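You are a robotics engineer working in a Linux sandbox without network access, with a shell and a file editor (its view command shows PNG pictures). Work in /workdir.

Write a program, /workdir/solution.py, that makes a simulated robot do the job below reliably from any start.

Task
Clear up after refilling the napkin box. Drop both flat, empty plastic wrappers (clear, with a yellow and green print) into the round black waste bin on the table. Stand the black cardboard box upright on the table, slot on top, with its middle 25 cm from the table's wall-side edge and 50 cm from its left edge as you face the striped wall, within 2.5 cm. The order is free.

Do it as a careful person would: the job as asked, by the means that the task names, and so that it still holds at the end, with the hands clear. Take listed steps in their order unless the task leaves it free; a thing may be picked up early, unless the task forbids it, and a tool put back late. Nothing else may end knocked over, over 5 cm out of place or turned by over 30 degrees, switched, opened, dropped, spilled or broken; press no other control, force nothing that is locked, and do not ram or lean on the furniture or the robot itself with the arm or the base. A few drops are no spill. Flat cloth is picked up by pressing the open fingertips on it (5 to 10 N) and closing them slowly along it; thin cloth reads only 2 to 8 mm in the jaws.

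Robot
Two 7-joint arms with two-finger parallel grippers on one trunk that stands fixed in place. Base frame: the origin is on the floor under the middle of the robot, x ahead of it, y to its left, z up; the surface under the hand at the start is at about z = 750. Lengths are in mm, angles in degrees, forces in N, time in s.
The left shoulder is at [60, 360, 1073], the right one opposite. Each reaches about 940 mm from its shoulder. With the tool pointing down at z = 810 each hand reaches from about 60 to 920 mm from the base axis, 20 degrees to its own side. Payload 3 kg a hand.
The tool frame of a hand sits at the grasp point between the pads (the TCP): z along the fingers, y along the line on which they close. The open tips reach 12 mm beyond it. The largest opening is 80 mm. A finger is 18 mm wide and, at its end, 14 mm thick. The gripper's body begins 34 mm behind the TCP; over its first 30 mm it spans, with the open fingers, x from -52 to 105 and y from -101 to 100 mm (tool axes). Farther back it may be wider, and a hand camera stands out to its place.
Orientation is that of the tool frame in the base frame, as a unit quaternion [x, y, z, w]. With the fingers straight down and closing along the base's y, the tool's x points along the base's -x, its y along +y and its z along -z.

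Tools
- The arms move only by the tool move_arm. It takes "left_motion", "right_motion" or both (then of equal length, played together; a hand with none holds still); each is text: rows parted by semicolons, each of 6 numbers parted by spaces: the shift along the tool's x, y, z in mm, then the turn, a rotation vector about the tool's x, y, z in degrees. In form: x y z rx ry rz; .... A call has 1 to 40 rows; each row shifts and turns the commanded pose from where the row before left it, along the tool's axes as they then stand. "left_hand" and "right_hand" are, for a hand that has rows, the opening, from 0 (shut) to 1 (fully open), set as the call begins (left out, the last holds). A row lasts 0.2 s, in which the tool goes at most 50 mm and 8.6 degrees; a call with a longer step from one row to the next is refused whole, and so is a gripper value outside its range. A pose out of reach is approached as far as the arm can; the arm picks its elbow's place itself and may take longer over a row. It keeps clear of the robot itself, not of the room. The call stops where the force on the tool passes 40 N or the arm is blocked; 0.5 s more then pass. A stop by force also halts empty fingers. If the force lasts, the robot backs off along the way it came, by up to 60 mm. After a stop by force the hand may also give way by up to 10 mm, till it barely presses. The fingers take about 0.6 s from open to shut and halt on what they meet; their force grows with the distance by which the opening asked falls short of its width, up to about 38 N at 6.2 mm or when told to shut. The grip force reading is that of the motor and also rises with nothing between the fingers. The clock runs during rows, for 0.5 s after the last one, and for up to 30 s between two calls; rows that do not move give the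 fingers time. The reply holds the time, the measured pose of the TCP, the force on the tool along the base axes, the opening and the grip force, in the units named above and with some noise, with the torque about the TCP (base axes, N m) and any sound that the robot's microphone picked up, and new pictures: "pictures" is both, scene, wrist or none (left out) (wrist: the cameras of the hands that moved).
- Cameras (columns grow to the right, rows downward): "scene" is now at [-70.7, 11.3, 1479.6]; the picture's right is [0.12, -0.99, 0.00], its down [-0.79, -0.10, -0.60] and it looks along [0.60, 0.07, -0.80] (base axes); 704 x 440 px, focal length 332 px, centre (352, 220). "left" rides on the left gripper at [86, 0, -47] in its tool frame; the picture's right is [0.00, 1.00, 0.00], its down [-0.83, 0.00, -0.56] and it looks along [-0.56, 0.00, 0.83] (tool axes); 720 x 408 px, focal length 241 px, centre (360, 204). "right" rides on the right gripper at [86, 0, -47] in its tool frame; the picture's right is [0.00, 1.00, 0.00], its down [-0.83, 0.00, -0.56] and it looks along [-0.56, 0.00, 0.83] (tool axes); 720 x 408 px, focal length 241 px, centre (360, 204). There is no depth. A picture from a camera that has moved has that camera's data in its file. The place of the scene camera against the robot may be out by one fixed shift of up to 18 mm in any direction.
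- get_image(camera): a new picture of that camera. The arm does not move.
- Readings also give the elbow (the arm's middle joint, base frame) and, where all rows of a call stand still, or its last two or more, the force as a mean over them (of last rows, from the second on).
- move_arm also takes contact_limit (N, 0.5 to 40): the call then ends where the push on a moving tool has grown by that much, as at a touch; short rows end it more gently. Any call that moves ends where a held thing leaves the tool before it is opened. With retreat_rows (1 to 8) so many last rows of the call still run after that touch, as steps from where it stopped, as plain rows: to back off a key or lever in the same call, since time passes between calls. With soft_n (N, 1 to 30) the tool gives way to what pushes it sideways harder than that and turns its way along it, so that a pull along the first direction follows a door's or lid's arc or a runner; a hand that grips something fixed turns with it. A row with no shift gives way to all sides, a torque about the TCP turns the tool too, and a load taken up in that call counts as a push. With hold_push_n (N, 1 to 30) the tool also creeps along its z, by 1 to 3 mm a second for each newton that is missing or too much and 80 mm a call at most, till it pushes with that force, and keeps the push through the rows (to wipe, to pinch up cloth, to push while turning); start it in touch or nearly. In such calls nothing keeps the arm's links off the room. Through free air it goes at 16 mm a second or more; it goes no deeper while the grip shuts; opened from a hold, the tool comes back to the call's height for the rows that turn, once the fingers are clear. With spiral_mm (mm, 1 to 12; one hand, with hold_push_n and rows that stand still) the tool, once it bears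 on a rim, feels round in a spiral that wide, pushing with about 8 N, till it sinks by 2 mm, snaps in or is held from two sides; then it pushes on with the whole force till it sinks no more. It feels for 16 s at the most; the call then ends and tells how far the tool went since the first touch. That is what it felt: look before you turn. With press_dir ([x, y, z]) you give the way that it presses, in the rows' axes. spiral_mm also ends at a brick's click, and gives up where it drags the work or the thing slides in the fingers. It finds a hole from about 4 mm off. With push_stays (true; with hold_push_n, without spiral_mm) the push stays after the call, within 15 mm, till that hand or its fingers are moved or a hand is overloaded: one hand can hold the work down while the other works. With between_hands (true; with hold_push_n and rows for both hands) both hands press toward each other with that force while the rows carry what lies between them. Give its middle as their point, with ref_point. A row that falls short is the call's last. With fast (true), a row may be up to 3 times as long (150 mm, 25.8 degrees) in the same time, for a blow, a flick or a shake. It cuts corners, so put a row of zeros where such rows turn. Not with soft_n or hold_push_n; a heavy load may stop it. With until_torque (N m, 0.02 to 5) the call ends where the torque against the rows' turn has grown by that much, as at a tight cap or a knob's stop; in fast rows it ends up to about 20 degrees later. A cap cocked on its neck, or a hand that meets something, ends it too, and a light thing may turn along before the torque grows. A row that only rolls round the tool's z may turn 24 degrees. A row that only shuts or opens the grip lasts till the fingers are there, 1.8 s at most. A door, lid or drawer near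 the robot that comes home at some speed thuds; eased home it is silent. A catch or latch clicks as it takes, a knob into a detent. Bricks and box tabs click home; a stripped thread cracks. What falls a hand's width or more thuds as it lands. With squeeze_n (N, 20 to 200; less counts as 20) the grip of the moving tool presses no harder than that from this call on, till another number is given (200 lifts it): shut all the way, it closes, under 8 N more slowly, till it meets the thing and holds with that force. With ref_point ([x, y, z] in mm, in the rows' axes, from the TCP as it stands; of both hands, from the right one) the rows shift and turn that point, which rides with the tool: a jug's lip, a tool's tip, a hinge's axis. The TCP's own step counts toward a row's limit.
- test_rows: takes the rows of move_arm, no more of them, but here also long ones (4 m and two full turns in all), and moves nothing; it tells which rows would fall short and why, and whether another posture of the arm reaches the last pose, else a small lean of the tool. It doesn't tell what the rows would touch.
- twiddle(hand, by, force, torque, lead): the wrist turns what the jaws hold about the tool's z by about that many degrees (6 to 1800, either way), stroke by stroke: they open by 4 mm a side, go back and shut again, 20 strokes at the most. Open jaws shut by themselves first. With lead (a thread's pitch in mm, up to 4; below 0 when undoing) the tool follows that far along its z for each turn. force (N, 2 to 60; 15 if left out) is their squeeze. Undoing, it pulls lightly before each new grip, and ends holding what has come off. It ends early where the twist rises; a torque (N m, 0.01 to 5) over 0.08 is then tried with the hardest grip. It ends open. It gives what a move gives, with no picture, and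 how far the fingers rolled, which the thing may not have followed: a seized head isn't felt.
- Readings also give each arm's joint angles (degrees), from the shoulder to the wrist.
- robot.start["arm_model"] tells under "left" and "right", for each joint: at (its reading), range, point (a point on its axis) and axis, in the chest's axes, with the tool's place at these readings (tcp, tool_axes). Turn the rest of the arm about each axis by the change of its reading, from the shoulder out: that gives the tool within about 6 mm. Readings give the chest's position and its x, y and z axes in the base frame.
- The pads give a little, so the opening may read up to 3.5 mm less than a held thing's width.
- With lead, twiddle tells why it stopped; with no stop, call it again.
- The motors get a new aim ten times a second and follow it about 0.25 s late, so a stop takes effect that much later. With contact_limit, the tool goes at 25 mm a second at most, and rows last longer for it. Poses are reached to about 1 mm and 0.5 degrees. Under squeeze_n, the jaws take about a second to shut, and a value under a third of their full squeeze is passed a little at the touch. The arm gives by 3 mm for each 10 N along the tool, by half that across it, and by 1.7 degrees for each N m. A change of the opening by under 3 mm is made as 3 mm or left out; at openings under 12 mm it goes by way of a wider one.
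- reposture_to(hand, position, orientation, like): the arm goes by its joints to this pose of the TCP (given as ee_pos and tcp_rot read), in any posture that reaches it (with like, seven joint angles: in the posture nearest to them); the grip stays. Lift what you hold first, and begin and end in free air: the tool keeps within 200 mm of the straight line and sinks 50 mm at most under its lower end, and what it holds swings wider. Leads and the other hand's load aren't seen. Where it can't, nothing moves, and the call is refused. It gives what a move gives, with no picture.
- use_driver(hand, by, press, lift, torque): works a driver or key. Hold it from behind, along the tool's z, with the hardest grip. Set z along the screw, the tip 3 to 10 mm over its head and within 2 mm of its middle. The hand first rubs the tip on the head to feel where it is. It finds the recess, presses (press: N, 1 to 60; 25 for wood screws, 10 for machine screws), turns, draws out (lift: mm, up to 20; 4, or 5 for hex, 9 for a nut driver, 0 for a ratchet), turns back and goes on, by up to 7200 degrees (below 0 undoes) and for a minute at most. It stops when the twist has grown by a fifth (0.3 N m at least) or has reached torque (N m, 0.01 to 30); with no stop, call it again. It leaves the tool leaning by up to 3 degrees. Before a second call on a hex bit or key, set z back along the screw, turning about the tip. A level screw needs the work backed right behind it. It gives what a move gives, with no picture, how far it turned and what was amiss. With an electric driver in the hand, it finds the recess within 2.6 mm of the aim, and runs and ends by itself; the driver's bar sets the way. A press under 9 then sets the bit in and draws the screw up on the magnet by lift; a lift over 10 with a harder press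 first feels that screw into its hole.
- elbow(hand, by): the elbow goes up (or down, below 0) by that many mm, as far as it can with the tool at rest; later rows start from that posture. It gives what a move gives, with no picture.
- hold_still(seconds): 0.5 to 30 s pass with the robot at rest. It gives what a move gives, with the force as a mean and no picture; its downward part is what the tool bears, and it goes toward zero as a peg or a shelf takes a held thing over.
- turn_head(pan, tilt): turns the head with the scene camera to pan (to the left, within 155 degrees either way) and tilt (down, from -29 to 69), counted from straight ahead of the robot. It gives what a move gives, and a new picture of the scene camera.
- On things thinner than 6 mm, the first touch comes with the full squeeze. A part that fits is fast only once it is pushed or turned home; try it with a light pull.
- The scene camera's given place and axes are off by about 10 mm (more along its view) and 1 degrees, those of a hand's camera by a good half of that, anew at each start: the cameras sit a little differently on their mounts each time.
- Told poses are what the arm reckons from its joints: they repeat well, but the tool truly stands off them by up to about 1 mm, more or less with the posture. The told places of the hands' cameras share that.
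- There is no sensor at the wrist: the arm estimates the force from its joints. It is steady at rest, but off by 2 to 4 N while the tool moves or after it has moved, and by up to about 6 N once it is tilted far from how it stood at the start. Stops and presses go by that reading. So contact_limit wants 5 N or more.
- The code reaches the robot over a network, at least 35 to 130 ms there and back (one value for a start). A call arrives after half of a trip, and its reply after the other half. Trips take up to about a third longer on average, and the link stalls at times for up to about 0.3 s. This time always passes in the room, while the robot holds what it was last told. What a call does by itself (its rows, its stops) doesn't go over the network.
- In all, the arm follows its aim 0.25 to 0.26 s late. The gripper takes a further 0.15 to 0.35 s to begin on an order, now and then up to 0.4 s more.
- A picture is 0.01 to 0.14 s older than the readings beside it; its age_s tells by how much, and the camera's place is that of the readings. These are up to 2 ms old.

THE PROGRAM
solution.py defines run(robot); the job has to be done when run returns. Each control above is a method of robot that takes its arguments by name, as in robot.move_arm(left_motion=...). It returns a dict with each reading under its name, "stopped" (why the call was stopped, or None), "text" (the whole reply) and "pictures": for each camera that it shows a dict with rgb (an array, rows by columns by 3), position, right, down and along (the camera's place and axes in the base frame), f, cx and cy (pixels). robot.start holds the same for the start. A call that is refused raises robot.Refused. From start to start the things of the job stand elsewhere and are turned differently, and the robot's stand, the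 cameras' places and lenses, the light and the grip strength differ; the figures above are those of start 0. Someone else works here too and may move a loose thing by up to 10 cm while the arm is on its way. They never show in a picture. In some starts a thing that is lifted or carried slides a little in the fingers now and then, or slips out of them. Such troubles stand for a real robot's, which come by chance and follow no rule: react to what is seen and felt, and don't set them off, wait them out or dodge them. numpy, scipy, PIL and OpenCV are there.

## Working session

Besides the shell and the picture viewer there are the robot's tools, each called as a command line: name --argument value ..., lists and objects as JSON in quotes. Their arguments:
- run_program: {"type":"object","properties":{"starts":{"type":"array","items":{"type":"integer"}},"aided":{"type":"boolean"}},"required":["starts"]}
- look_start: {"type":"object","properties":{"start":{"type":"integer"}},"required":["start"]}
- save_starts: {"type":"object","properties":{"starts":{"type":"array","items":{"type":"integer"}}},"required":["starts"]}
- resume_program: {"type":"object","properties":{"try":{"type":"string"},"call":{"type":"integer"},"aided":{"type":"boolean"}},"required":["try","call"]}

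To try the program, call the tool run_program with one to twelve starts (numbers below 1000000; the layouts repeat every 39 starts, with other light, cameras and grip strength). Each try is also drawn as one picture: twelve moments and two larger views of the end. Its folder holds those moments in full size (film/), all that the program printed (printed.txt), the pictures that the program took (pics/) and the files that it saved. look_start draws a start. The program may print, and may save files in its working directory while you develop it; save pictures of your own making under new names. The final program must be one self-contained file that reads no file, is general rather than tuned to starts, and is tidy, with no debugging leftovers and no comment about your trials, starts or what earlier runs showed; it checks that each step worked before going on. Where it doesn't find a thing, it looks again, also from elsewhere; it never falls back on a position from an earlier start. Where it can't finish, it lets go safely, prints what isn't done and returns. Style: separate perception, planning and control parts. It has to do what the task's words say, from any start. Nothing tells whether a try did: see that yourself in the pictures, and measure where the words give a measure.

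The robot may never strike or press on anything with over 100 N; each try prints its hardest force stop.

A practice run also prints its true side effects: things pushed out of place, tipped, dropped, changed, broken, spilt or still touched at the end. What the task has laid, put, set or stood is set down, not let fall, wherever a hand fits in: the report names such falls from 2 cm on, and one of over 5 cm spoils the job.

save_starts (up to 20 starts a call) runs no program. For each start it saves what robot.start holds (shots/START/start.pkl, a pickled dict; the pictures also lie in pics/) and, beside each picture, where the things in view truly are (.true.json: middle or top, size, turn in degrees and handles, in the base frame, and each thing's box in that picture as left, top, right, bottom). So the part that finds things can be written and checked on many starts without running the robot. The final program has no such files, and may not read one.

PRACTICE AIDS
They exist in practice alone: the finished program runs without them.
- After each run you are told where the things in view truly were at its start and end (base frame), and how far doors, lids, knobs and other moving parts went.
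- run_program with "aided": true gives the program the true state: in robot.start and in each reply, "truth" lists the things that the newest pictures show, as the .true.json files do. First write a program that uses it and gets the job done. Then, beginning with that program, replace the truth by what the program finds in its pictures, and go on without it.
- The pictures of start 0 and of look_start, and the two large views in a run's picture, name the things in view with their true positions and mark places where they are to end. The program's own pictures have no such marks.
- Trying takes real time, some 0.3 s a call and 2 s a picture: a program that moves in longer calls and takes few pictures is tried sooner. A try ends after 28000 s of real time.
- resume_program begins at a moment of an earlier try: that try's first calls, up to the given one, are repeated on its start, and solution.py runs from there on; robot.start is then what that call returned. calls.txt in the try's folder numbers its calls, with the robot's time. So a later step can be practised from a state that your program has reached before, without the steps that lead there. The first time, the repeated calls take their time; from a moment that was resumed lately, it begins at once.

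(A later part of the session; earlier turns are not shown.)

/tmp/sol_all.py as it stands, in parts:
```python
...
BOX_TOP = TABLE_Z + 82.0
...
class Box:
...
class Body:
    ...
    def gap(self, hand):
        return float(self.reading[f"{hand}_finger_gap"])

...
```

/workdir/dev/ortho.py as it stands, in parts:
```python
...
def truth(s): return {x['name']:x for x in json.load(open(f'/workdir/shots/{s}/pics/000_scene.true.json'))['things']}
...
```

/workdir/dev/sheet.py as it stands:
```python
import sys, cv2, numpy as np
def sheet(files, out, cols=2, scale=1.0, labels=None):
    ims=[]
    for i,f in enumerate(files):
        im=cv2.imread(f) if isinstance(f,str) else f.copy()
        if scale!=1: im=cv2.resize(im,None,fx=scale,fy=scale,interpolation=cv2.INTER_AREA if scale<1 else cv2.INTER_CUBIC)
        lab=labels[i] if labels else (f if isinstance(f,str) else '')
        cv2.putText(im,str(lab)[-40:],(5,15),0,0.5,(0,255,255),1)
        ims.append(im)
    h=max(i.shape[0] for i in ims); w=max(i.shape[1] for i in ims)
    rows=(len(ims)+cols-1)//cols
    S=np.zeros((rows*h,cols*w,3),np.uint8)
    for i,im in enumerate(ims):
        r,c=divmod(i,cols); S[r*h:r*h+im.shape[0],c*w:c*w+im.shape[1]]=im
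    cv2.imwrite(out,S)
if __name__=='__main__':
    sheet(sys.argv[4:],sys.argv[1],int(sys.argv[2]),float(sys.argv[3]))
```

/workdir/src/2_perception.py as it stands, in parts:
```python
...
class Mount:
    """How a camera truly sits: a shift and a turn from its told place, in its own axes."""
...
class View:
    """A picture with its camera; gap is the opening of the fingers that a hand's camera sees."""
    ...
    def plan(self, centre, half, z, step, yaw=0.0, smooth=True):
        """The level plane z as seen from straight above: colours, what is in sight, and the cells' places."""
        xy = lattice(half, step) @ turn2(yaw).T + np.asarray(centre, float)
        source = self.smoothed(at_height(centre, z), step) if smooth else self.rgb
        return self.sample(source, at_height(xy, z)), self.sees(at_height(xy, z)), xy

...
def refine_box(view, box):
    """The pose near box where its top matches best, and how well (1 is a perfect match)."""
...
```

View /workdir/view/a.png

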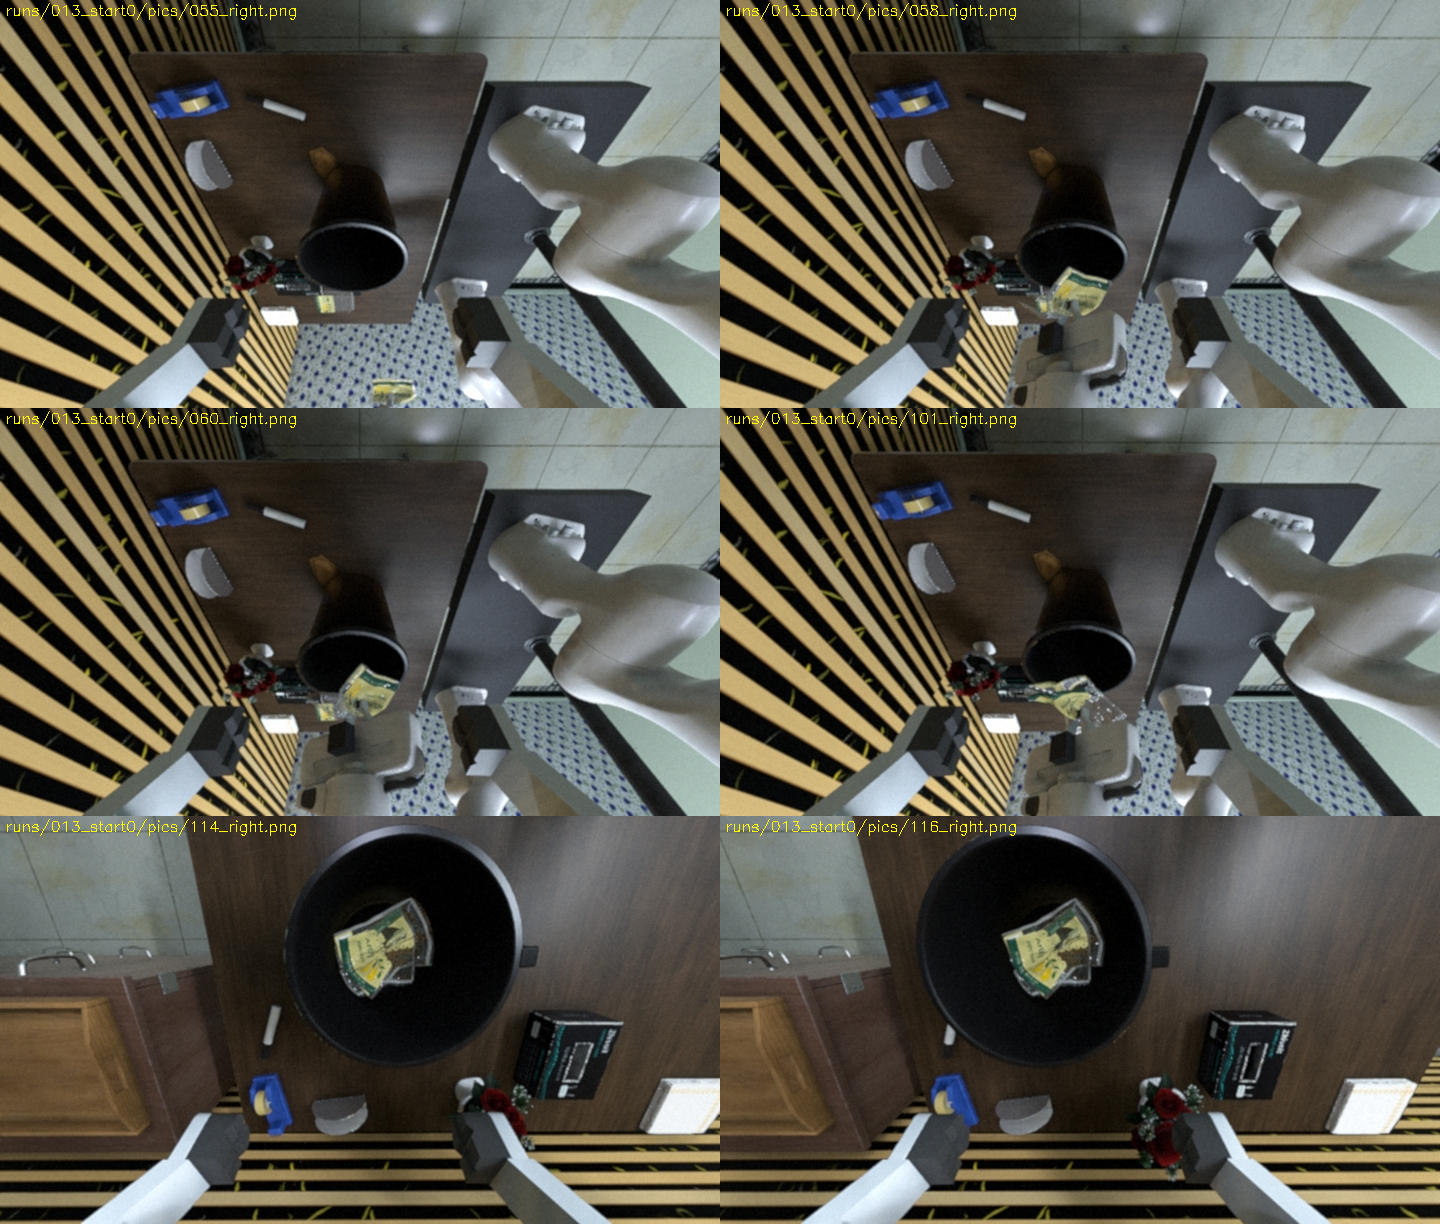

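run_program --starts '[86,87,89,93,94,95,100]' --aided true

```text
start 86: the program ran to its end; ended at 228 s after 130 calls; force stops 1, the hardest at 40 N; side effects: none; picture: runs/014_start86/film.png
truly, at the start (base frame, mm): spare 12-napkin pack wrapper middle [361.0, 379.0, 753.0]; waste bin middle [595.0, -230.0, 883.0], turned 43.0 degrees; 36-napkin pack wrapper middle [591.0, 390.0, 759.0]; slotted cardboard box middle [306.0, 197.0, 791.0], turned 0.0 degrees; table top [700.0, 21.0, 750.0], turned -90.0 degrees
truly, at the end (base frame, mm): waste bin middle [595.0, -230.0, 883.0], turned 43.0 degrees; slotted cardboard box middle [723.0, 147.0, 791.0], turned -1.0 degrees; table top [700.0, 21.0, 750.0], turned -90.0 degrees
truly, parts that move: box end flap turns from 0 (shut) to 90 (open) degrees: 0 at the start, 0 to 0 on the way, -0 at the end; tuck tab turns from 0 (shut) to 80 (open) degrees: 3.1 at the start, 3.1 to 3.1 on the way, 3.1 at the end
Done.

start 87: the program ran to its end; ended at 168 s after 94 calls; force stops 0; side effects: none; picture: runs/014_start87/film.png
truly, at the start (base frame, mm): spare 12-napkin pack wrapper middle [411.0, 479.0, 753.0]; waste bin middle [667.0, -192.0, 883.0], turned -73.0 degrees; 36-napkin pack wrapper middle [641.0, 490.0, 759.0]; slotted cardboard box middle [709.0, 49.0, 791.0], turned 0.0 degrees; table top [750.0, 120.0, 750.0], turned -90.0 degrees
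truly, at the end (base frame, mm): waste bin middle [667.0, -192.0, 883.0], turned -73.0 degrees; slotted cardboard box middle [771.0, 247.0, 791.0], turned -1.0 degrees; table top [750.0, 120.0, 750.0], turned -90.0 degrees
truly, parts that move: box end flap turns from 0 (shut) to 90 (open) degrees: 0 at the start, 0 to 0 on the way, -0 at the end; tuck tab turns from 0 (shut) to 80 (open) degrees: 3.1 at the start, 3.1 to 3.1 on the way, 3.1 at the end
Done.

start 89: the program ran to its end; ended at 176 s after 92 calls; force stops 0; side effects: none; picture: runs/014_start89/film.png
truly, at the start (base frame, mm): spare 12-napkin pack wrapper middle [361.0, 429.0, 753.0]; waste bin middle [464.0, -210.0, 883.0], turned 173.0 degrees; 36-napkin pack wrapper middle [591.0, 440.0, 759.0]; slotted cardboard box middle [501.0, 15.0, 791.0], turned 0.0 degrees; table top [700.0, 70.0, 750.0], turned -90.0 degrees; artificial rose bunch middle [752.0, 5.0, 879.0], turned -90.0 degrees
truly, at the end (base frame, mm): waste bin middle [464.0, -210.0, 883.0], turned 173.0 degrees; slotted cardboard box middle [718.0, 196.0, 791.0], turned -1.0 degrees; table top [700.0, 70.0, 750.0], turned -90.0 degrees
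truly, parts that move: tuck tab turns from 0 (shut) to 80 (open) degrees: 3.1 at the start, 3.1 to 3.1 on the way, 3.1 at the end; box end flap turns from 0 (shut) to 90 (open) degrees: 0 at the start, 0 to 0 on the way, -0 at the end
Done.

start 93: the program ran to its end; ended at 196 s after 107 calls; force stops 0; side effects: none; picture: runs/014_start93/film.png
truly, at the start (base frame, mm): spare 12-napkin pack wrapper middle [361.0, 479.0, 753.0]; waste bin middle [343.0, -170.0, 883.0], turned -90.0 degrees; 36-napkin pack wrapper middle [591.0, 490.0, 759.0]; slotted cardboard box middle [266.0, 126.0, 791.0], turned 0.0 degrees; table top [700.0, 121.0, 750.0], turned -90.0 degrees
truly, at the end (base frame, mm): spare 12-napkin pack wrapper middle [358.0, -175.0, 775.0]; waste bin middle [343.0, -170.0, 883.0], turned -90.0 degrees; 36-napkin pack wrapper middle [339.0, -166.0, 792.0]; slotted cardboard box middle [717.0, 246.0, 791.0], turned -1.0 degrees; table top [700.0, 121.0, 750.0], turned -90.0 degrees; tuck tab middle [635.0, 247.0, 829.0], turned to 3.1 degrees (shut 0.0, open 80.0)
truly, parts that move: box end flap turns from 0 (shut) to 90 (open) degrees: 0 at the start, 0 to 0 on the way, -0 at the end; tuck tab turns from 0 (shut) to 80 (open) degrees: 3.1 at the start, 3.1 to 3.1 on the way, 3.1 at the end
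Done.

start 94: the program ran to its end; ended at 188 s after 98 calls; force stops 1, the hardest at 40 N; side effects: none; picture: runs/014_start94/film.png
truly, at the start (base frame, mm): spare 12-napkin pack wrapper middle [361.0, 479.0, 753.0]; waste bin middle [364.0, -170.0, 883.0], turned -90.0 degrees; 36-napkin pack wrapper middle [591.0, 490.0, 759.0]; slotted cardboard box middle [377.0, 32.0, 791.0], turned 0.0 degrees; table top [700.0, 121.0, 750.0], turned -90.0 degrees; artificial rose bunch middle [712.0, 56.0, 879.0], turned -90.0 degrees
truly, at the end (base frame, mm): waste bin middle [364.0, -170.0, 883.0], turned -90.0 degrees; 36-napkin pack wrapper middle [358.0, -167.0, 792.0]; slotted cardboard box middle [719.0, 248.0, 791.0], turned -2.0 degrees; table top [700.0, 121.0, 750.0], turned -90.0 degrees
truly, parts that move: box end flap turns from 0 (shut) to 90 (open) degrees: 0 at the start, 0 to 0 on the way, -0 at the end
Done.

start 95: the program ran to its end; ended at 721 s after 549 calls; force stops 0; side effects: none; picture: runs/014_start95/film.png
truly, at the start (base frame, mm): spare 12-napkin pack wrapper middle [361.0, 429.0, 753.0]; waste bin middle [465.0, -123.0, 883.0], turned -27.0 degrees; 36-napkin pack wrapper middle [591.0, 440.0, 759.0]; slotted cardboard box middle [334.0, 232.0, 791.0], turned 0.0 degrees; table top [700.0, 71.0, 750.0], turned -90.0 degrees
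truly, at the end (base frame, mm): spare 12-napkin pack wrapper middle [361.0, 429.0, 753.0]; waste bin middle [465.0, -123.0, 883.0], turned -27.0 degrees; 36-napkin pack wrapper middle [591.0, 440.0, 759.0]; slotted cardboard box middle [334.0, 232.0, 791.0], turned 0.0 degrees; table top [700.0, 71.0, 750.0], turned -90.0 degrees; box end flap middle [244.0, 232.0, 792.0], turned to 0.0 degrees (shut 0.0, open 90.0)
truly, parts that move: box end flap turns from 0 (shut) to 90 (open) degrees: 0 at the start, 0 to 0 on the way, 0 at the end; tuck tab turns from 0 (shut) to 80 (open) degrees: 3.1 at the start, 3.1 to 3.1 on the way, 3.1 at the end
Trouble: the box could not be approached
Trouble: the box could not be approached
Trouble: the box could not be approached
Trouble: the box could not be approached
Trouble: the box could not be approached
Trouble: the box could not be approached
Trouble: the box could not be approached
Trouble: the box could not be approached
Trouble: the box could not be approached
Trouble: the box could not be approached
Trouble: the box could not be approached
Trouble: the box could not be approached
Trouble: the box could not be approached
Trouble: the box could not be approached
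Trouble: the box could not be approached
Trouble: the box could not be approached
Not done: the box is not on its place; not both wrappers are known to be in the bin

start 100: the program ran to its end; ended at 250 s after 129 calls; force stops 2, the hardest at 56 N; side effects: none; picture: runs/014_start100/film.png
truly, at the start (base frame, mm): spare 12-napkin pack wrapper middle [361.0, 479.0, 753.0]; waste bin middle [482.0, -168.0, 883.0], turned 180.0 degrees; 36-napkin pack wrapper middle [591.0, 490.0, 759.0]; slotted cardboard box middle [321.0, 243.0, 791.0], turned 0.0 degrees; table top [700.0, 121.0, 750.0], turned -90.0 degrees; artificial rose bunch middle [694.0, 56.0, 879.0], turned -90.0 degrees
truly, at the end (base frame, mm): waste bin middle [482.0, -168.0, 883.0], turned 180.0 degrees; slotted cardboard box middle [718.0, 247.0, 791.0], turned -1.0 degrees; table top [700.0, 121.0, 750.0], turned -90.0 degrees
truly, parts that move: box end flap turns from 0 (shut) to 90 (open) degrees: 0 at the start, 0 to 0 on the way, -0 at the end; tuck tab turns from 0 (shut) to 80 (open) degrees: 3.1 at the start, 3.1 to 3.1 on the way, 3.1 at the end
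Trouble: the fingers did not get hold of a wrapper
Done.
```

```bash
cd /workdir; cut -c1-250 runs/014_start95/log.txt | sed -n 10,36p; ls runs/014_start95/pics | grep png | head -20 | tr '\n' ' '
```

```text
  8 t17.2 left [599.6, 400.1, 1230.1] F [-1.5, 2.3, -1.0] gap 80.0 q46 [74.6, -1.9, 113.5] {'left_hand': 1.0}  
  9 get_image {'camera': 'left'}
< measure_table cpu 2.7 [2.52, -3.54, 1.19, 0.19, -0.24, -0.78]
  10 get_image {'camera': 'right'}
< survey cpu 21.7 goal [720.3 200.1] yaw -0.06 box (([332.4, 234.2]), -1.2) bin [ 462. -135.] off [-3. -9.] fl [757.5  11.9] wr [(([591.9, 441.5]), 12424), (([366.2, 427.7]), 12284)]
> slide_box
> hover_over_slot
  11 t42.5 left [351.1, 191.8, 980.2] F [-1.4, -1.4, -0.1] gap 70.1 q46 [162.7, 16.7, 49.3] {'left_hand': 0.875}  
  12 get_image {'camera': 'left'}
  13 t44.7 left [353.3, 191.5, 890.4] F [-1.1, 0.3, -1.0] gap 70.1 q46 [166.9, 15.8, 28.3] {}  
  14 get_image {'camera': 'left'}
  15 t48.0 left [356.0, 223.6, 1143.8] F [-2.1, -0.4, -0.7] gap 80.0 q46 [136.8, 5.1, 90.5] {'left_hand': 1.0}  
  16 get_image {'camera': 'left'}
> watch_bin
  17 get_image {'camera': 'right'}
< watch_bin cpu 0.0 [ 457. -133.]
  18 t51.1 left [352.4, 192.0, 980.1] F [-1.6, 0.0, -0.4] gap 70.1 q46 [162.6, 16.3, 49.1] {'left_hand': 0.875}  
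  19 get_image {'camera': 'left'}
  20 t53.4 left [352.4, 191.5, 890.3] F [-2.1, -0.5, 0.1] gap 70.1 q46 [167.0, 16.1, 28.3] {}  
  21 get_image {'camera': 'left'}
  22 t56.7 left [354.8, 223.3, 1144.6] F [-1.4, -1.4, 0.8] gap 80.0 q46 [136.8, 5.1, 90.7] {'left_hand': 1.0}  
  23 get_image {'camera': 'left'}
> watch_bin
  24 get_image {'camera': 'right'}
< watch_bin cpu 0.1 [ 456. -132.]
  25 t60.0 left [352.5, 192.2, 979.4] F [-0.2, -0.3, -0.8] gap 70.1 q46 [162.9, 16.2, 48.5] {'left_hand': 0.875}  
  26 get_image {'camera': 'left'}
000_left.png 000_right.png 000_scene.png 004_left.png 006_left.png 009_left.png 011_left.png 012_right.png 016_left.png 018_left.png 021_left.png 022_right.png 024_left.png 027_left.png 029_left.png 030_right.png 033_left.png 035_left.png 038_left.png 039_right.png 
```

```bash
cd /workdir && for s in 86 87 89 93 94 100; do echo == $s; grep -E '^(<|!) (survey|hover_over_slot|watch_bin|height_in_bin|pinch)' runs/014_start$s/log.txt | grep -v '< pinch' | cut -c1-200 | sed 's/np.float64//g; s/array//g'; done
```

```text
== 86
< survey cpu 8.5 goal [722.5 149.5] yaw 0.47 box (([303.9, 197.6]), -1.0) bin [ 611. -235.] off [ 13. -10.] fl [896.2 -38.1] wr [(([592. , 389.1]), 12904), (([362.4, 373.1]), 14796)]
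< watch_bin cpu 0.0 [ 611. -235.]
< watch_bin cpu 0.0 [ 611. -235.]
< watch_bin cpu 0.0 [ 611. -235.]
< hover_over_slot cpu 2.0 ((SlotHold(offset=(20.0, -42.0), turn=0.0, lean=0.0, entering=70.0, sliding=70.0), [([305. , 197.2]), ([425.3, 195.5])]), Box(xy=([305. , 197.2]), yaw=np.float
< survey cpu 0.7 goal [722.5 149.5] yaw 0.47 box (([412.3, 197.3]), -1.2) bin [ 605. -240.] off [  6. -15.] fl [896.2 -38.4] wr [(([591.5, 388.1]), 13060), (([372.4, 384.7]), 9576)]
< hover_over_slot cpu 0.4 ((SlotHold(offset=(-2.0, 0.0), turn=-90.0, lean=0.0, entering=28.0, sliding=48.0), [([412.1, 196.8]), ([722.5, 149.5])]), Box(xy=([412.1, 196.8]), yaw=np.float
< survey cpu 0.6 goal [722.5 149.5] yaw 0.47 box (([722.9, 148.1]), -2.4) bin [ 604. -240.] off [  6. -15.] fl [896.1 -37.5] wr [(([391., 380.]), 12448), (([592.7, 388.8]), 13032)]
< watch_bin cpu 0.0 [ 604. -240.]
< watch_bin cpu 0.1 [ 604. -240.]
< survey cpu 0.6 goal [722.5 149.5] yaw 0.47 box (([722.8, 147.3]), -2.2) bin [ 608. -239.] off [ 10. -14.] fl [896.4 -38.8] wr [(([592.5, 388.5]), 12976)]
< height_in_bin cpu 0.4 780.0
< watch_bin cpu 0.0 [ 607. -239.]
< watch_bin cpu 0.1 [ 607. -239.]
< survey cpu 0.7 goal [722.5 149.5] yaw 0.47 box (([722.9, 147.5]), -2.3) bin [ 610. -235.] off [12. -9.] fl [896.2 -38.2] wr []
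< height_in_bin cpu 0.4 765.0
== 87
< survey cpu 6.2 goal [772.2 248.4] yaw 0.37 box (([708.7,  49.7]), -1.0) bin [ 664. -200.] off [-11.   0.] fl [942.7  66.1] wr [(([643.1, 492. ]), 12976), (([413. , 468.3]), 13848)]
< hover_over_slot cpu 0.2 ((SlotHold(offset=(-2.0, 0.0), turn=-90.0, lean=0.0, entering=28.0, sliding=48.0), [([708.3,  49.9]), ([683.3, 167.4]), ([772.2, 248.4])]), Box(xy=([708.3
< survey cpu 0.5 goal [772.2 248.4] yaw 0.37 box (([770.7, 247.9]), -1.6) bin [ 665. -201.] off [-11.  -2.] fl [942.5  66.7] wr [(([644.9, 490.9]), 12968), (([412.7, 474.6]), 15520)]
< watch_bin cpu 0.1 [ 664. -201.]
< watch_bin cpu 0.1 [ 661. -193.]
< survey cpu 0.5 goal [772.2 248.4] yaw 0.37 box (([770.5, 247.7]), -1.7) bin [ 665. -201.] off [-10.   0.] fl [942.3  66.6] wr [(([412.6, 475.6]), 15992)]
< height_in_bin cpu 0.4 810.0
< watch_bin cpu 0.0 [ 665. -201.]
< watch_bin cpu 0.1 [ 650. -220.]
< watch_bin cpu 0.1 [ 656. -225.]
< survey cpu 0.6 goal [772.2 248.4] yaw 0.37 box (([770.6, 247.8]), -1.6) bin [ 666. -201.] off [-8. -3.] fl [946.9  64.4] wr []
< height_in_bin cpu 0.4 780.0
== 89
< survey cpu 6.8 goal [720.1 197.1] yaw -0.06 box (([500.3,  14.8]), -0.9) bin [ 466. -209.] off [-11.  -7.] fl [755.    8.4] wr [(([365.1, 425.4]), 12384), (([591.8, 440.8]), 12772)]
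< hover_over_slot cpu 0.3 ((SlotHold(offset=(-2.0, 0.0), turn=-90.0, lean=0.0, entering=28.0, sliding=48.0), [([500. ,  15.7]), ([533.6, 198.3]), ([720.1, 197.1])]), Box(xy=([500. 
< survey cpu 0.5 goal [720.1 197.1] yaw -0.06 box (([717.1, 195.8]), -1.7) bin [ 466. -210.] off [-13. -10.] fl [755.1   8.1] wr [(([365.4, 424.9]), 12572), (([595.8, 439.8]), 14192)]
< watch_bin cpu 0.0 [ 467. -216.]
< watch_bin cpu 0.1 [ 465. -208.]
< survey cpu 0.5 goal [720.1 197.1] yaw -0.06 box (([717.2, 195.4]), -1.8) bin [ 466. -210.] off [-14.  -5.] fl [754.9   8.4] wr [(([595.8, 440.8]), 14224)]
< height_in_bin cpu 0.3 765.0
< watch_bin cpu 0.1 [ 466. -212.]
< watch_bin cpu 0.1 [ 465. -206.]
< survey cpu 0.6 goal [720.1 197.1] yaw -0.06 box (([717. , 195.2]), -1.8) bin [ 464. -197.] off [-15.  12.] fl [755.4   7.7] wr []
< height_in_bin cpu 0.4 795.0
== 93
< survey cpu 5.3 goal [720.  249.3] yaw 0.15 box (([264.2, 127.1]), -1.0) bin [ 334. -176.] off [  5. -15.] fl [694.2  59.9] wr [(([590.8, 492.1]), 12640), (([367.4, 476.1]), 13096)]
< hover_over_slot cpu 0.5 ((SlotHold(offset=(20.0, 42.0), turn=0.0, lean=-20.0, entering=70.0, sliding=70.0), [([264.3, 127.2]), ([384.2, 125. ])]), Box(xy=([264.3, 127.2]), yaw=np.floa
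< survey cpu 0.7 goal [720.  249.3] yaw 0.15 box (([371.7, 125.7]), -0.6) bin [ 335. -176.] off [  6. -14.] fl [693.1  59. ] wr [(([366.1, 477.5]), 12544), (([590.8, 492. ]), 12776)]
< hover_over_slot cpu 0.4 ((SlotHold(offset=(-2.0, 0.0), turn=-90.0, lean=0.0, entering=28.0, sliding=48.0), [([371.5, 125.8]), ([525.8, 244.1]), ([720. , 249.3])]), Box(xy=([371.5
< survey cpu 0.7 goal [720.  249.3] yaw 0.15 box (([715.8, 248.1]), -1.3) bin [ 336. -176.] off [  7. -15.] fl [694.7  61.4] wr [(([366.1, 477.6]), 12480), (([591.3, 492.8]), 12944)]
< watch_bin cpu 0.0 [ 335. -176.]
< watch_bin cpu 0.0 [ 335. -176.]
< survey cpu 0.5 goal [720.  249.3] yaw 0.15 box (([716. , 247.7]), -1.4) bin [ 335. -175.] off [  6. -14.] fl [694.1  59.8] wr [(([591.3, 502.2]), 12588)]
< height_in_bin cpu 0.3 780.0
< watch_bin cpu 0.0 [ 334. -176.]
< watch_bin cpu 0.0 [ 334. -176.]
< survey cpu 0.7 goal [720.  249.3] yaw 0.15 box (([715.7, 247.6]), -1.2) bin [ 336. -175.] off [  8. -13.] fl [693.8  60.1] wr []
< height_in_bin cpu 0.5 825.0
== 94
< survey cpu 5.6 goal [720.8 250.3] yaw 0.13 box (([376.1,  33.5]), -0.9) bin [ 356. -175.] off [  0. -11.] fl [715.6  61.2] wr [(([590.8, 493.9]), 12312), (([368.6, 476.5]), 12872)]
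< hover_over_slot cpu 0.4 ((SlotHold(offset=(-2.0, 0.0), turn=-90.0, lean=0.0, entering=28.0, sliding=48.0), [([375.9,  33.3]), ([484.6, 243.5]), ([720.8, 250.3])]), Box(xy=([375.9
< survey cpu 0.7 goal [720.8 250.3] yaw 0.13 box (([718.2, 250.5]), -2.3) bin [ 355. -175.] off [  0. -11.] fl [715.   61.1] wr [(([367.8, 478.1]), 12728), (([590.9, 494.9]), 12300)]
< watch_bin cpu 0.1 [ 366. -186.]
< watch_bin cpu 0.0 [ 355. -175.]
< watch_bin cpu 0.0 [ 354. -175.]
< survey cpu 0.6 goal [720.8 250.3] yaw 0.13 box (([718.7, 250.4]), -2.3) bin [ 356. -175.] off [-8.  1.] fl [715.4  61.2] wr [(([590.3, 493.6]), 12096)]
< height_in_bin cpu 0.3 765.0
< watch_bin cpu 0.1 [ 357. -174.]
< watch_bin cpu 0.1 [ 371. -218.]
< watch_bin cpu 0.0 [ 349. -161.]
< watch_bin cpu 0.0 [ 364. -204.]
< survey cpu 0.5 goal [720.8 250.3] yaw 0.13 box (([718.4, 250.5]), -2.2) bin [ 356. -175.] off [-9.  0.] fl [714.3  60.1] wr []
< height_in_bin cpu 0.3 810.0
== 100
< survey cpu 9.2 goal [719.6 249.7] yaw -0.09 box (([319.4, 245.8]), -0.9) bin [ 483. -164.] off [  2. -12.] fl [697.2  60.3] wr [(([590.8, 494.3]), 12488), (([361.3, 470.7]), 12764)]
< hover_over_slot cpu 0.5 ((SlotHold(offset=(20.0, -42.0), turn=0.0, lean=-10.0, entering=70.0, sliding=70.0), [([319.9, 245.9]), ([439.4, 243.8])]), Box(xy=([319.9, 245.9]), yaw=np.flo
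< survey cpu 0.7 goal [719.6 249.7] yaw -0.09 box (([427.4, 244.1]), -1.7) bin [ 484. -164.] off [  4. -12.] fl [696.9  61.4] wr [(([591. , 493.8]), 12664), (([368.5, 477.7]), 13560)]
< hover_over_slot cpu 0.4 ((SlotHold(offset=(-2.0, 0.0), turn=-90.0, lean=0.0, entering=28.0, sliding=48.0), [([427.7, 244.3]), ([719.6, 249.7])]), Box(xy=([427.7, 244.3]), yaw=np.float
< survey cpu 0.7 goal [719.6 249.7] yaw -0.09 box (([716.5, 250.4]), -2.1) bin [ 484. -164.] off [  3. -12.] fl [696.6  61.2] wr [(([591.6, 494.3]), 12836), (([369.3, 477.2]), 13820)]
! pinch the fingers did not get hold of a wrapper
< survey cpu 0.6 goal [719.6 249.7] yaw -0.09 box (([716.7, 250.3]), -2.2) bin [ 483. -164.] off [  3. -12.] fl [697.2  62.6] wr [(([570.7, 485. ]), 11244), (([368.8, 476.8]), 14268)]
< watch_bin cpu 0.1 [ 483. -164.]
< watch_bin cpu 0.1 [ 484. -162.]
< survey cpu 0.7 goal [719.6 249.7] yaw -0.09 box (([716.6, 250.5]), -2.1) bin [ 479. -151.] off [-1.  1.] fl [696.   61.7] wr [(([369.4, 476.6]), 14276)]
< height_in_bin cpu 0.3 765.0
< watch_bin cpu 0.1 [ 479. -152.]
< watch_bin cpu 0.1 [ 477. -150.]
< survey cpu 0.7 goal [719.6 249.7] yaw -0.09 box (([716.7, 250.4]), -2.2) bin [ 480. -152.] off [0. 1.] fl [697.3  63.3] wr []
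< height_in_bin cpu 0.3 795.0
```

```bash
cd /workdir && P=runs/014_start95/pics; Q=runs/014_start86/pics; ls $Q | grep png | head -24 | tr '\n' ' '; python3 dev/sheet.py view/a.png 2 1 $P/016_left.png $P/018_left.png $P/021_left.png $P/011_left.png $Q/016_left.png $Q/018_left.png; cut -c1-220 runs/014_start86/log.txt | sed -n 14,62p
```

```text
000_left.png 000_right.png 000_scene.png 004_left.png 006_left.png 009_left.png 011_left.png 012_right.png 016_left.png 018_left.png 021_left.png 022_right.png 024_left.png 027_left.png 029_left.png 030_right.png 033_left.png 035_left.png 038_left.png 039_right.png 041_left.png 044_left.png 054_left.png 056_left.png < survey cpu 8.5 goal [722.5 149.5] yaw 0.47 box (([303.9, 197.6]), -1.0) bin [ 611. -235.] off [ 13. -10.] fl [896.2 -38.1] wr [(([592. , 389.1]), 12904), (([362.4, 373.1]), 14796)]
> slide_box
> hover_over_slot
  11 t29.3 left [323.9, 156.5, 979.3] F [0.2, 0.9, -0.7] gap 69.9 q46 [163.3, 19.9, 49.7] {'left_hand': 0.875}  
  12 get_image {'camera': 'left'}
  13 t31.7 left [323.3, 153.8, 889.9] F [-0.1, -1.6, 0.1] gap 69.9 q46 [167.3, 20.0, 28.9] {}  
  14 get_image {'camera': 'left'}
  15 t35.2 left [326.8, 183.3, 1143.9] F [-1.2, -1.6, -0.3] gap 80.0 q46 [137.5, 5.8, 91.0] {'left_hand': 1.0}  
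  16 get_image {'camera': 'left'}
> watch_bin
  17 get_image {'camera': 'right'}
< watch_bin cpu 0.0 [ 611. -235.]
  18 t38.7 left [324.5, 155.5, 980.8] F [-1.4, -0.5, 0.2] gap 69.9 q46 [163.0, 19.8, 49.8] {'left_hand': 0.875}  
  19 get_image {'camera': 'left'}
  20 t41.0 left [324.4, 155.0, 889.5] F [-1.0, -1.9, -0.1] gap 69.9 q46 [167.2, 19.4, 29.0] {}  
  21 get_image {'camera': 'left'}
  22 t44.5 left [325.2, 183.6, 1144.3] F [-1.2, -1.8, -0.6] gap 80.0 q46 [137.6, 6.0, 91.2] {'left_hand': 1.0}  
  23 get_image {'camera': 'left'}
> watch_bin
  24 get_image {'camera': 'right'}
< watch_bin cpu 0.0 [ 611. -235.]
  25 t47.9 left [324.8, 155.1, 980.2] F [-1.4, 0.1, 1.1] gap 69.9 q46 [163.0, 19.5, 49.6] {'left_hand': 0.875}  
  26 get_image {'camera': 'left'}
  27 t50.2 left [324.3, 154.7, 889.7] F [-0.1, -0.9, 0.7] gap 69.9 q46 [167.2, 19.0, 29.0] {}  
  28 get_image {'camera': 'left'}
  29 t53.7 left [325.5, 184.6, 1144.7] F [-1.7, 0.8, -0.1] gap 80.0 q46 [137.6, 6.1, 91.2] {'left_hand': 1.0}  
  30 get_image {'camera': 'left'}
> watch_bin
  31 get_image {'camera': 'right'}
< watch_bin cpu 0.0 [ 611. -235.]
  32 t57.2 left [324.0, 154.6, 980.6] F [-2.4, 0.8, -0.4] gap 69.9 q46 [162.9, 19.5, 49.9] {'left_hand': 0.875}  
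  33 get_image {'camera': 'left'}
  34 t59.5 left [324.7, 155.2, 890.2] F [-1.2, -1.4, -1.0] gap 69.9 q46 [167.3, 18.9, 28.7] {}  
  35 get_image {'camera': 'left'}
< hover_over_slot cpu 2.0 ((SlotHold(offset=(20.0, -42.0), turn=0.0, lean=0.0, entering=70.0, sliding=70.0), [array([305. , 197.2]), array([425.3, 195.5])]), Box(xy=array([305. , 197.2]), yaw=np.float64(-1.05928459648197
  36 t60.8 left [324.5, 155.0, 851.3] F [-1.9, -0.3, -1.5] gap 69.9 q46 [167.7, 12.9, 19.1] {}  
  37 t63.6 left [324.5, 154.5, 830.9] F [-0.7, -0.5, -0.2] gap 69.9 q46 [167.6, 5.3, 13.8] {'contact_limit': 5.0}  
  38 t64.6 left [324.5, 154.5, 831.1] F [-0.7, -0.5, -0.2] gap 69.9 q46 [167.6, 5.4, 13.8] {'left_hand': 0.875}  
  39 t67.0 left [444.4, 153.8, 829.4] F [-0.6, -0.1, 1.2] gap 69.9 q46 [148.8, -14.8, 21.5] {}  
      TRUTH slotted cardboard box [413.0, 197.0, 791.0] 0.0 0 [750.0, 832.0]
      TRUTH box end flap [323.0, 197.0, 792.0]   
  40 t68.1 left [444.3, 153.8, 829.4] F [-0.4, 0.0, 1.1] gap 69.9 q46 [148.8, -14.9, 21.4] {'left_hand': 0.875}  
  41 t69.5 left [444.4, 153.9, 869.4] F [-0.8, -0.1, -0.2] gap 69.9 q46 [149.5, -5.2, 27.1] {}  
< slide_box cpu 2.0 
> survey
  42 t73.0 left [499.6, 31.6, 1270.3] F [-1.4, 0.8, -1.7] gap 80.0 q46 [65.3, 1.0, 117.7] {'left_hand': 1.0}  
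  43 get_image {'camera': 'left'}
  44 t75.9 left [601.3, 399.9, 1229.7] F [-0.8, -2.4, 0.5] gap 80.0 q46 [73.5, -4.7, 114.4] {'left_hand': 1.0}  
  45 get_image {'camera': 'left'}
```

View /workdir/view/a.png

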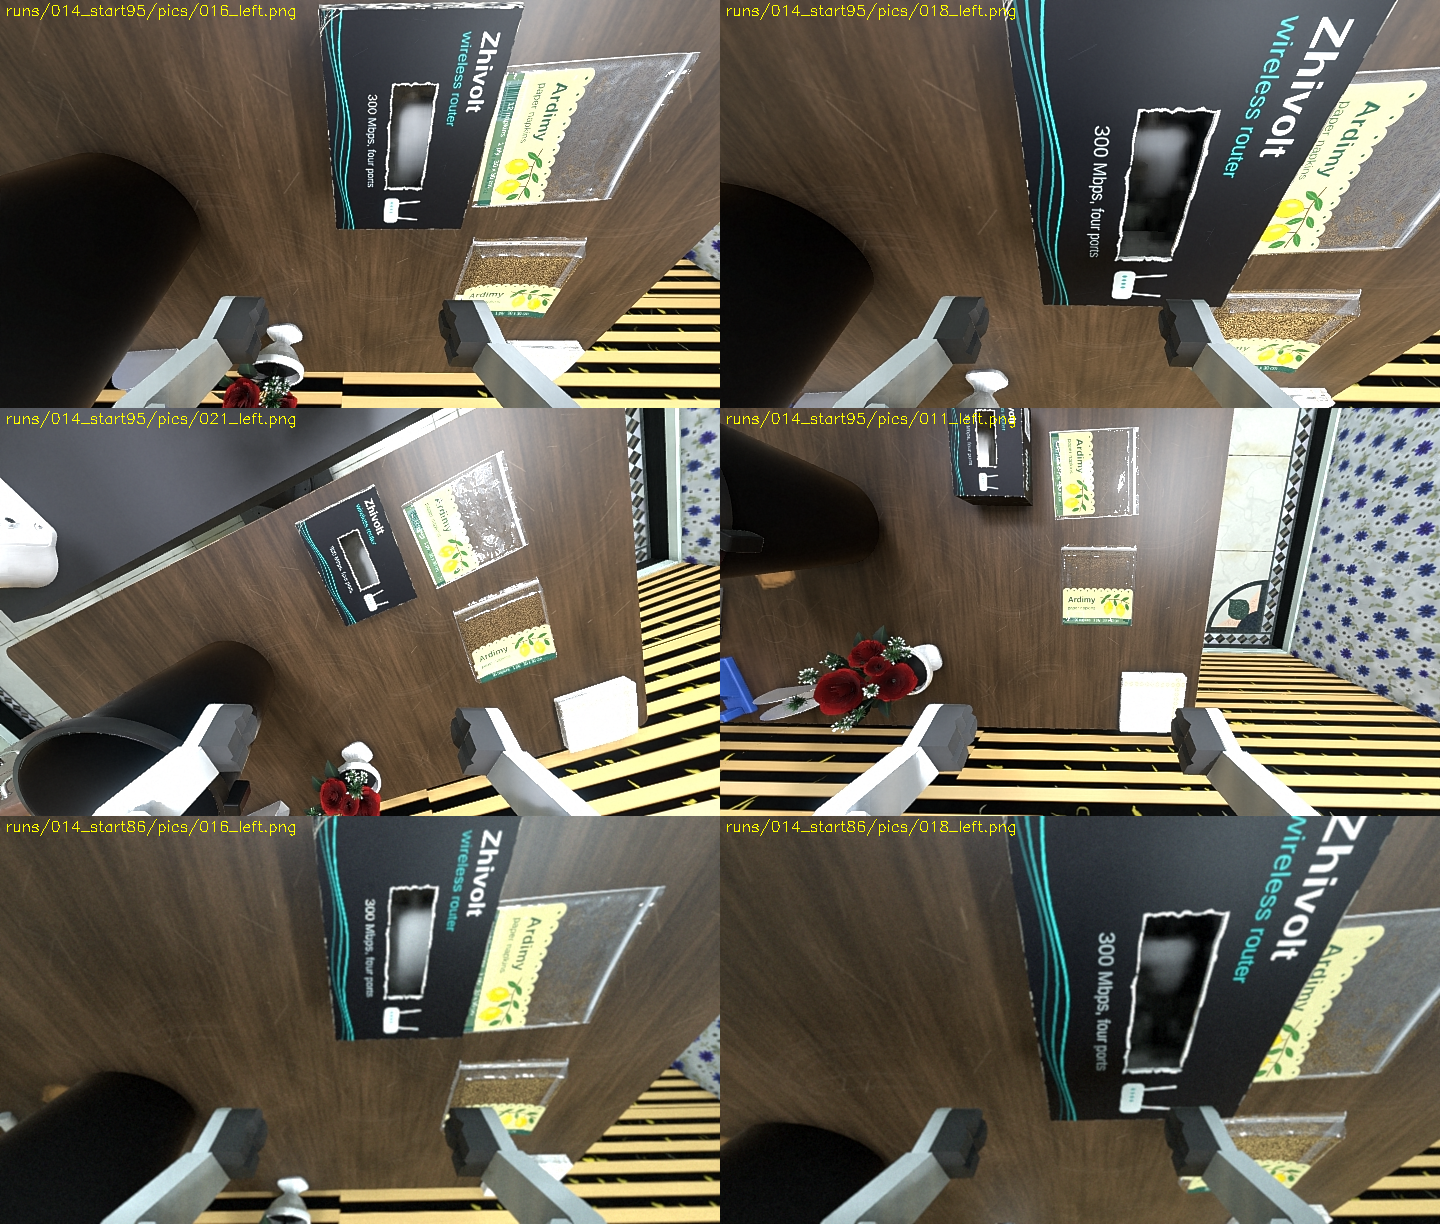

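```bash
cd /workdir && cat dev/lib.py; cat runs/014_start95/pics/018_left.json; cat dev/avgbox.py | head -40
```

```text
import sys,os
sys.path.insert(0,'/workdir/dev')
import types
_m=types.ModuleType('sol'); sys.modules['sol']=_m
src=''.join(open('/workdir/src/'+f).read() for f in sorted(os.listdir('/workdir/src')) if f.endswith('.py'))
open('/tmp/sol_all.py','w').write(src)
exec(compile(src,'/tmp/sol_all.py','exec'),_m.__dict__)
globals().update({k:v for k,v in _m.__dict__.items() if not k.startswith('__')})
S=_m
from ortho import start,truth,loadpic
from sheet import sheet
np.set_printoptions(precision=1,suppress=True,linewidth=200)
{"position": [267.0, 192.8, 937.8], "right": [0.0037, 1.0, 0.0002], "down": [0.8241, -0.0032, 0.5664], "along": [0.5664, -0.0019, -0.8241], "f": 241.1, "cx": 360.0, "cy": 204.0, "age_s": 0.035}import sys; sys.path.insert(0,'dev')
from p0 import *; from ortho import start,truth,loadpic; from sheet import sheet
import json
rows=[]
for s in range(39):
    st=start(s); t=truth(s)
    for c in ('scene','left'):
        v=View(st['pictures'][c])
        w=np.array(t['36-napkin pack wrapper']['centre'][:2]); tb=np.array(t['table']['top'][:2])
        def med(c,h,z):
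            rgb,seen,_=v.plan(c,h,z,3); 
            return np.median(rgb[seen],0) if seen.mean()>.8 else np.full(3,np.nan)
        rows.append([c=='left',*med(w+[45,0],(20,60),758),*med(tb+[100,130],(100,60),750),*med(tb+[180,513],(40,40),768),*med(tb+[235,250],(10,100),750)])
R=np.array(rows)
for i,n in enumerate(['print','wood','napkin','woodfar']):
    c=R[:,1+3*i:4+3*i]
    for nm,x in (('G',c[:,1]),('R/G',c[:,0]/c[:,1]),('B/G',c[:,2]/c[:,1])):
        print(n,nm,np.round(np.nanpercentile(x,[0,10,50,90,100]),2))
p=R[:,1:4]/R[:,4:7]
print(np.round(np.nanpercentile(np.c_[p[:,1],p[:,0]/p[:,1],p[:,2]/p[:,1]],[0,10,50,90,100],axis=0),2))
```

```bash
cd /workdir/dev && cat ortho.py | head -40; cat > runlib.py <<'E'
from lib import *
import re,glob,json
def runpics(run):
    """[(call no, camera, View, gap)] of a debug run, with mount"""
    log=open(f'/workdir/runs/{run}/log.txt').read().split('\n')
    mount=Mount()
    for l in log:
        m=re.match(r'< measure_table cpu \S+ (\[.*\])',l)
        if m: mount=Mount(eval(m.group(1))); break
    files=sorted(glob.glob(f'/workdir/runs/{run}/pics/*.png'),key=lambda f:int(os.path.basename(f).split('_')[0]))
    files=[f for f in files if not os.path.basename(f).startswith('000')]
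    out=[];gap={'left':80,'right':80};k=0;ctx=[];pos={}
    for l in log:
        m=re.match(r'\s+(\d+) t\S+ (\w+) (\[.*?\]) F .* gap (\S+)',l)
        if m: gap[m.group(2)]=float(m.group(4)); pos[m.group(2)]=np.array(eval(m.group(3)))
        if l.startswith('> '): ctx.append(l[2:].strip())
        if l[:2] in('< ','! '): ctx.pop()
        m=re.match(r"\s+(\d+) (get_image|turn_head) (.*)",l)
        if m:
            f=files[k];k+=1; cam=f[:-4].split('_')[-1]
            out.append(dict(n=int(m.group(1)),cam=cam,file=f,gap=gap.get(cam),ctx=ctx[-1] if ctx else '',mount=mount if cam=='left' else Mount(),left=pos.get('left'),lgap=gap['left']))
    return out
def V(p):
    from PIL import Image
    d=json.load(open(p['file'][:-4]+'.json')); d['rgb']=np.array(Image.open(p['file']).convert('RGB'))
    return View(d,p['mount'],p['gap'])
E
cat > t10.py <<'E'
from runlib import *
from PIL import Image
ims=[]
for run in ['013_start0']+['014_start%d'%s for s in (86,87,89,93,94,95,100)]:
    s=int(run.split('start')[1]); t=truth(s%39); c=np.array(t['slotted cardboard box']['centre'][:2])
    ps=[p for p in runpics(run) if p['ctx']=='hover_over_slot'][:2]
    for p in ps:
        v=V(p); b,sc=refine_box(v,Box(c,0.0))
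        print(run,p['n'],(b.xy-c),round(b.yaw,1),round(sc,2))
        rgb,seen,_=v.plan(c,(100,75),BOX_TOP,0.6); ims.append((rgb*seen[...,None]).astype(np.uint8))
Image.fromarray(np.vstack([np.hstack(ims[i:i+6]) for i in (0,6)])).save('../view/a.png')
E
python3 t10.py
```

```text
import numpy as np, cv2, pickle, json
def project(c,P):
    d=np.asarray(P,float)-c['position']
    z=d@c['along']
    return np.stack([c['cx']+c['f']*(d@c['right'])/z, c['cy']+c['f']*(d@c['down'])/z],-1),z
def ortho(c,z,x0,x1,y0,y1,res):
    xs=np.arange(x1,x0,-res); ys=np.arange(y1,y0,-res)
    P=np.stack(np.broadcast_arrays(xs[:,None],ys[None,:],z),-1).astype(float)
    uv,d=project(c,P); uv[d<1]=-99
    uv=(uv-0.5).astype(np.float32)
    return cv2.remap(c['rgb'],uv[...,0],uv[...,1],cv2.INTER_CUBIC)
def grid(im,x0,x1,y0,y1,res,step=100):
    im=im.copy()
    for x in range(int(np.ceil(x0/step))*step,int(x1),step):
        r=int((x1-x)/res); cv2.line(im,(0,r),(im.shape[1],r),(0,160,255),1); cv2.putText(im,str(x),(2,r-2),0,0.4,(255,255,0),1)
    for y in range(int(np.ceil(y0/step))*step,int(y1),step):
        r=int((y1-y)/res); cv2.line(im,(r,0),(r,im.shape[0]),(0,160,255),1); cv2.putText(im,str(y),(r+2,im.shape[0]-4),0,0.4,(255,255,0),1)
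    return im
def start(s): return pickle.load(open(f'/workdir/shots/{s}/start.pkl','rb'))
def truth(s): return {x['name']:x for x in json.load(open(f'/workdir/shots/{s}/pics/000_scene.true.json'))['things']}
def loadpic(path):
    c=json.load(open(path[:-4]+'.json'))
    for k in('position','right','down','along'): c[k]=np.array(c[k],float)
    c['rgb']=cv2.imread(path)[...,::-1].copy()
    return c
013_start0 12 [-1.7  1.3] -0.9 0.76
013_start0 14 [-1.8  1.6] -0.8 0.74
014_start86 12 [-0.7  0.1] -1.1 0.73
014_start86 14 [-1.   0.3] -1.0 0.55
014_start87 12 [-0.7  0.6] -1.0 0.81
014_start87 14 [-0.7  0.9] -1.0 0.76
014_start89 12 [-1.   0.4] -1.0 0.76
014_start89 14 [-1.   0.7] -1.0 0.75
014_start93 12 [-1.4  1. ] -0.7 0.8
014_start93 14 [-1.7  1.2] -0.8 0.7
014_start94 12 [-0.7  1.8] -0.9 0.74
014_start94 14 [-1.1  1.3] -0.9 0.75
014_start95 12 [-0.7  1.6] -0.6 0.7
014_start95 14 [-0.6  2. ] -0.9 0.51
014_start100 12 [-1.   2.7] -0.9 0.76
014_start100 14 [-1.1  2.9] -0.9 0.6
```

View /workdir/view/a.png

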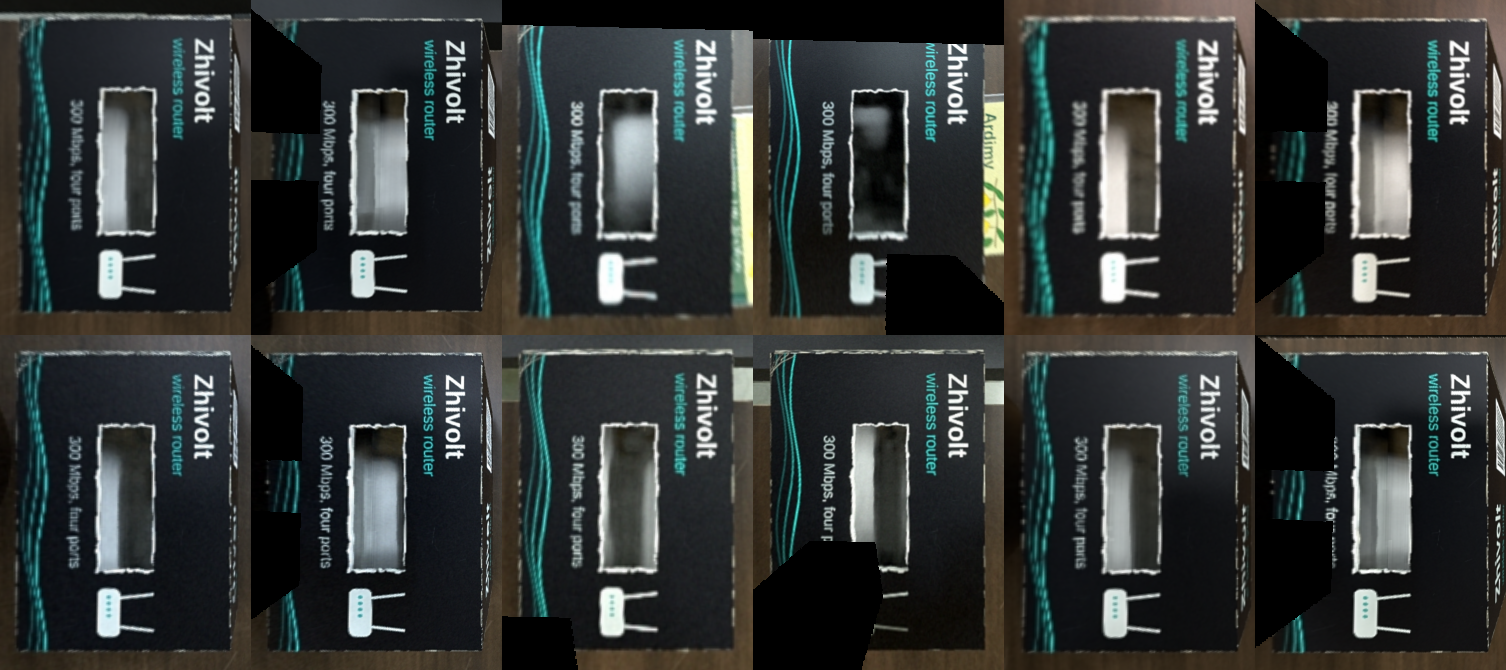

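```bash
cd /workdir/dev && cat > t11.py <<'E'
from runlib import *
from PIL import Image
ims=[]
for run in ['013_start0']+['014_start%d'%s for s in (86,87,89,93,94,95,100)]:
    s=int(run.split('start')[1]); t=truth(s%39); c=np.array(t['slotted cardboard box']['centre'][:2])
    ps=[p for p in runpics(run) if p['ctx']=='hover_over_slot'][:2]
    for p in ps:
        v=V(p); b,sc=refine_box(v,Box(c,0.0))
        rgb,seen,_=v.plan(b.xy+[1.0,-1.3],(100,75),BOX_TOP,0.2); rgb[~seen]=np.nan; ims.append(rgb)
m=np.nanmedian(ims,0).astype(np.uint8)
m=np.ascontiguousarray(m.transpose(1,0,2)[::-1])
for u in range(-90,91,10):
    x=int((u+100)*5); cv2.line(m,(x,0),(x,750),(120,0,0),1); cv2.putText(m,str(u),(x-10,12),0,0.4,(255,255,0))
for v in range(-70,71,10):
    y=int((75-v)*5); cv2.line(m,(0,y),(1000,y),(120,0,0),1); cv2.putText(m,str(v),(0,y),0,0.4,(255,255,0))
Image.fromarray(m).save('../view/a.png')
E
python3 t11.py 2>&1 | tail -1
```

```text
(no output)
```

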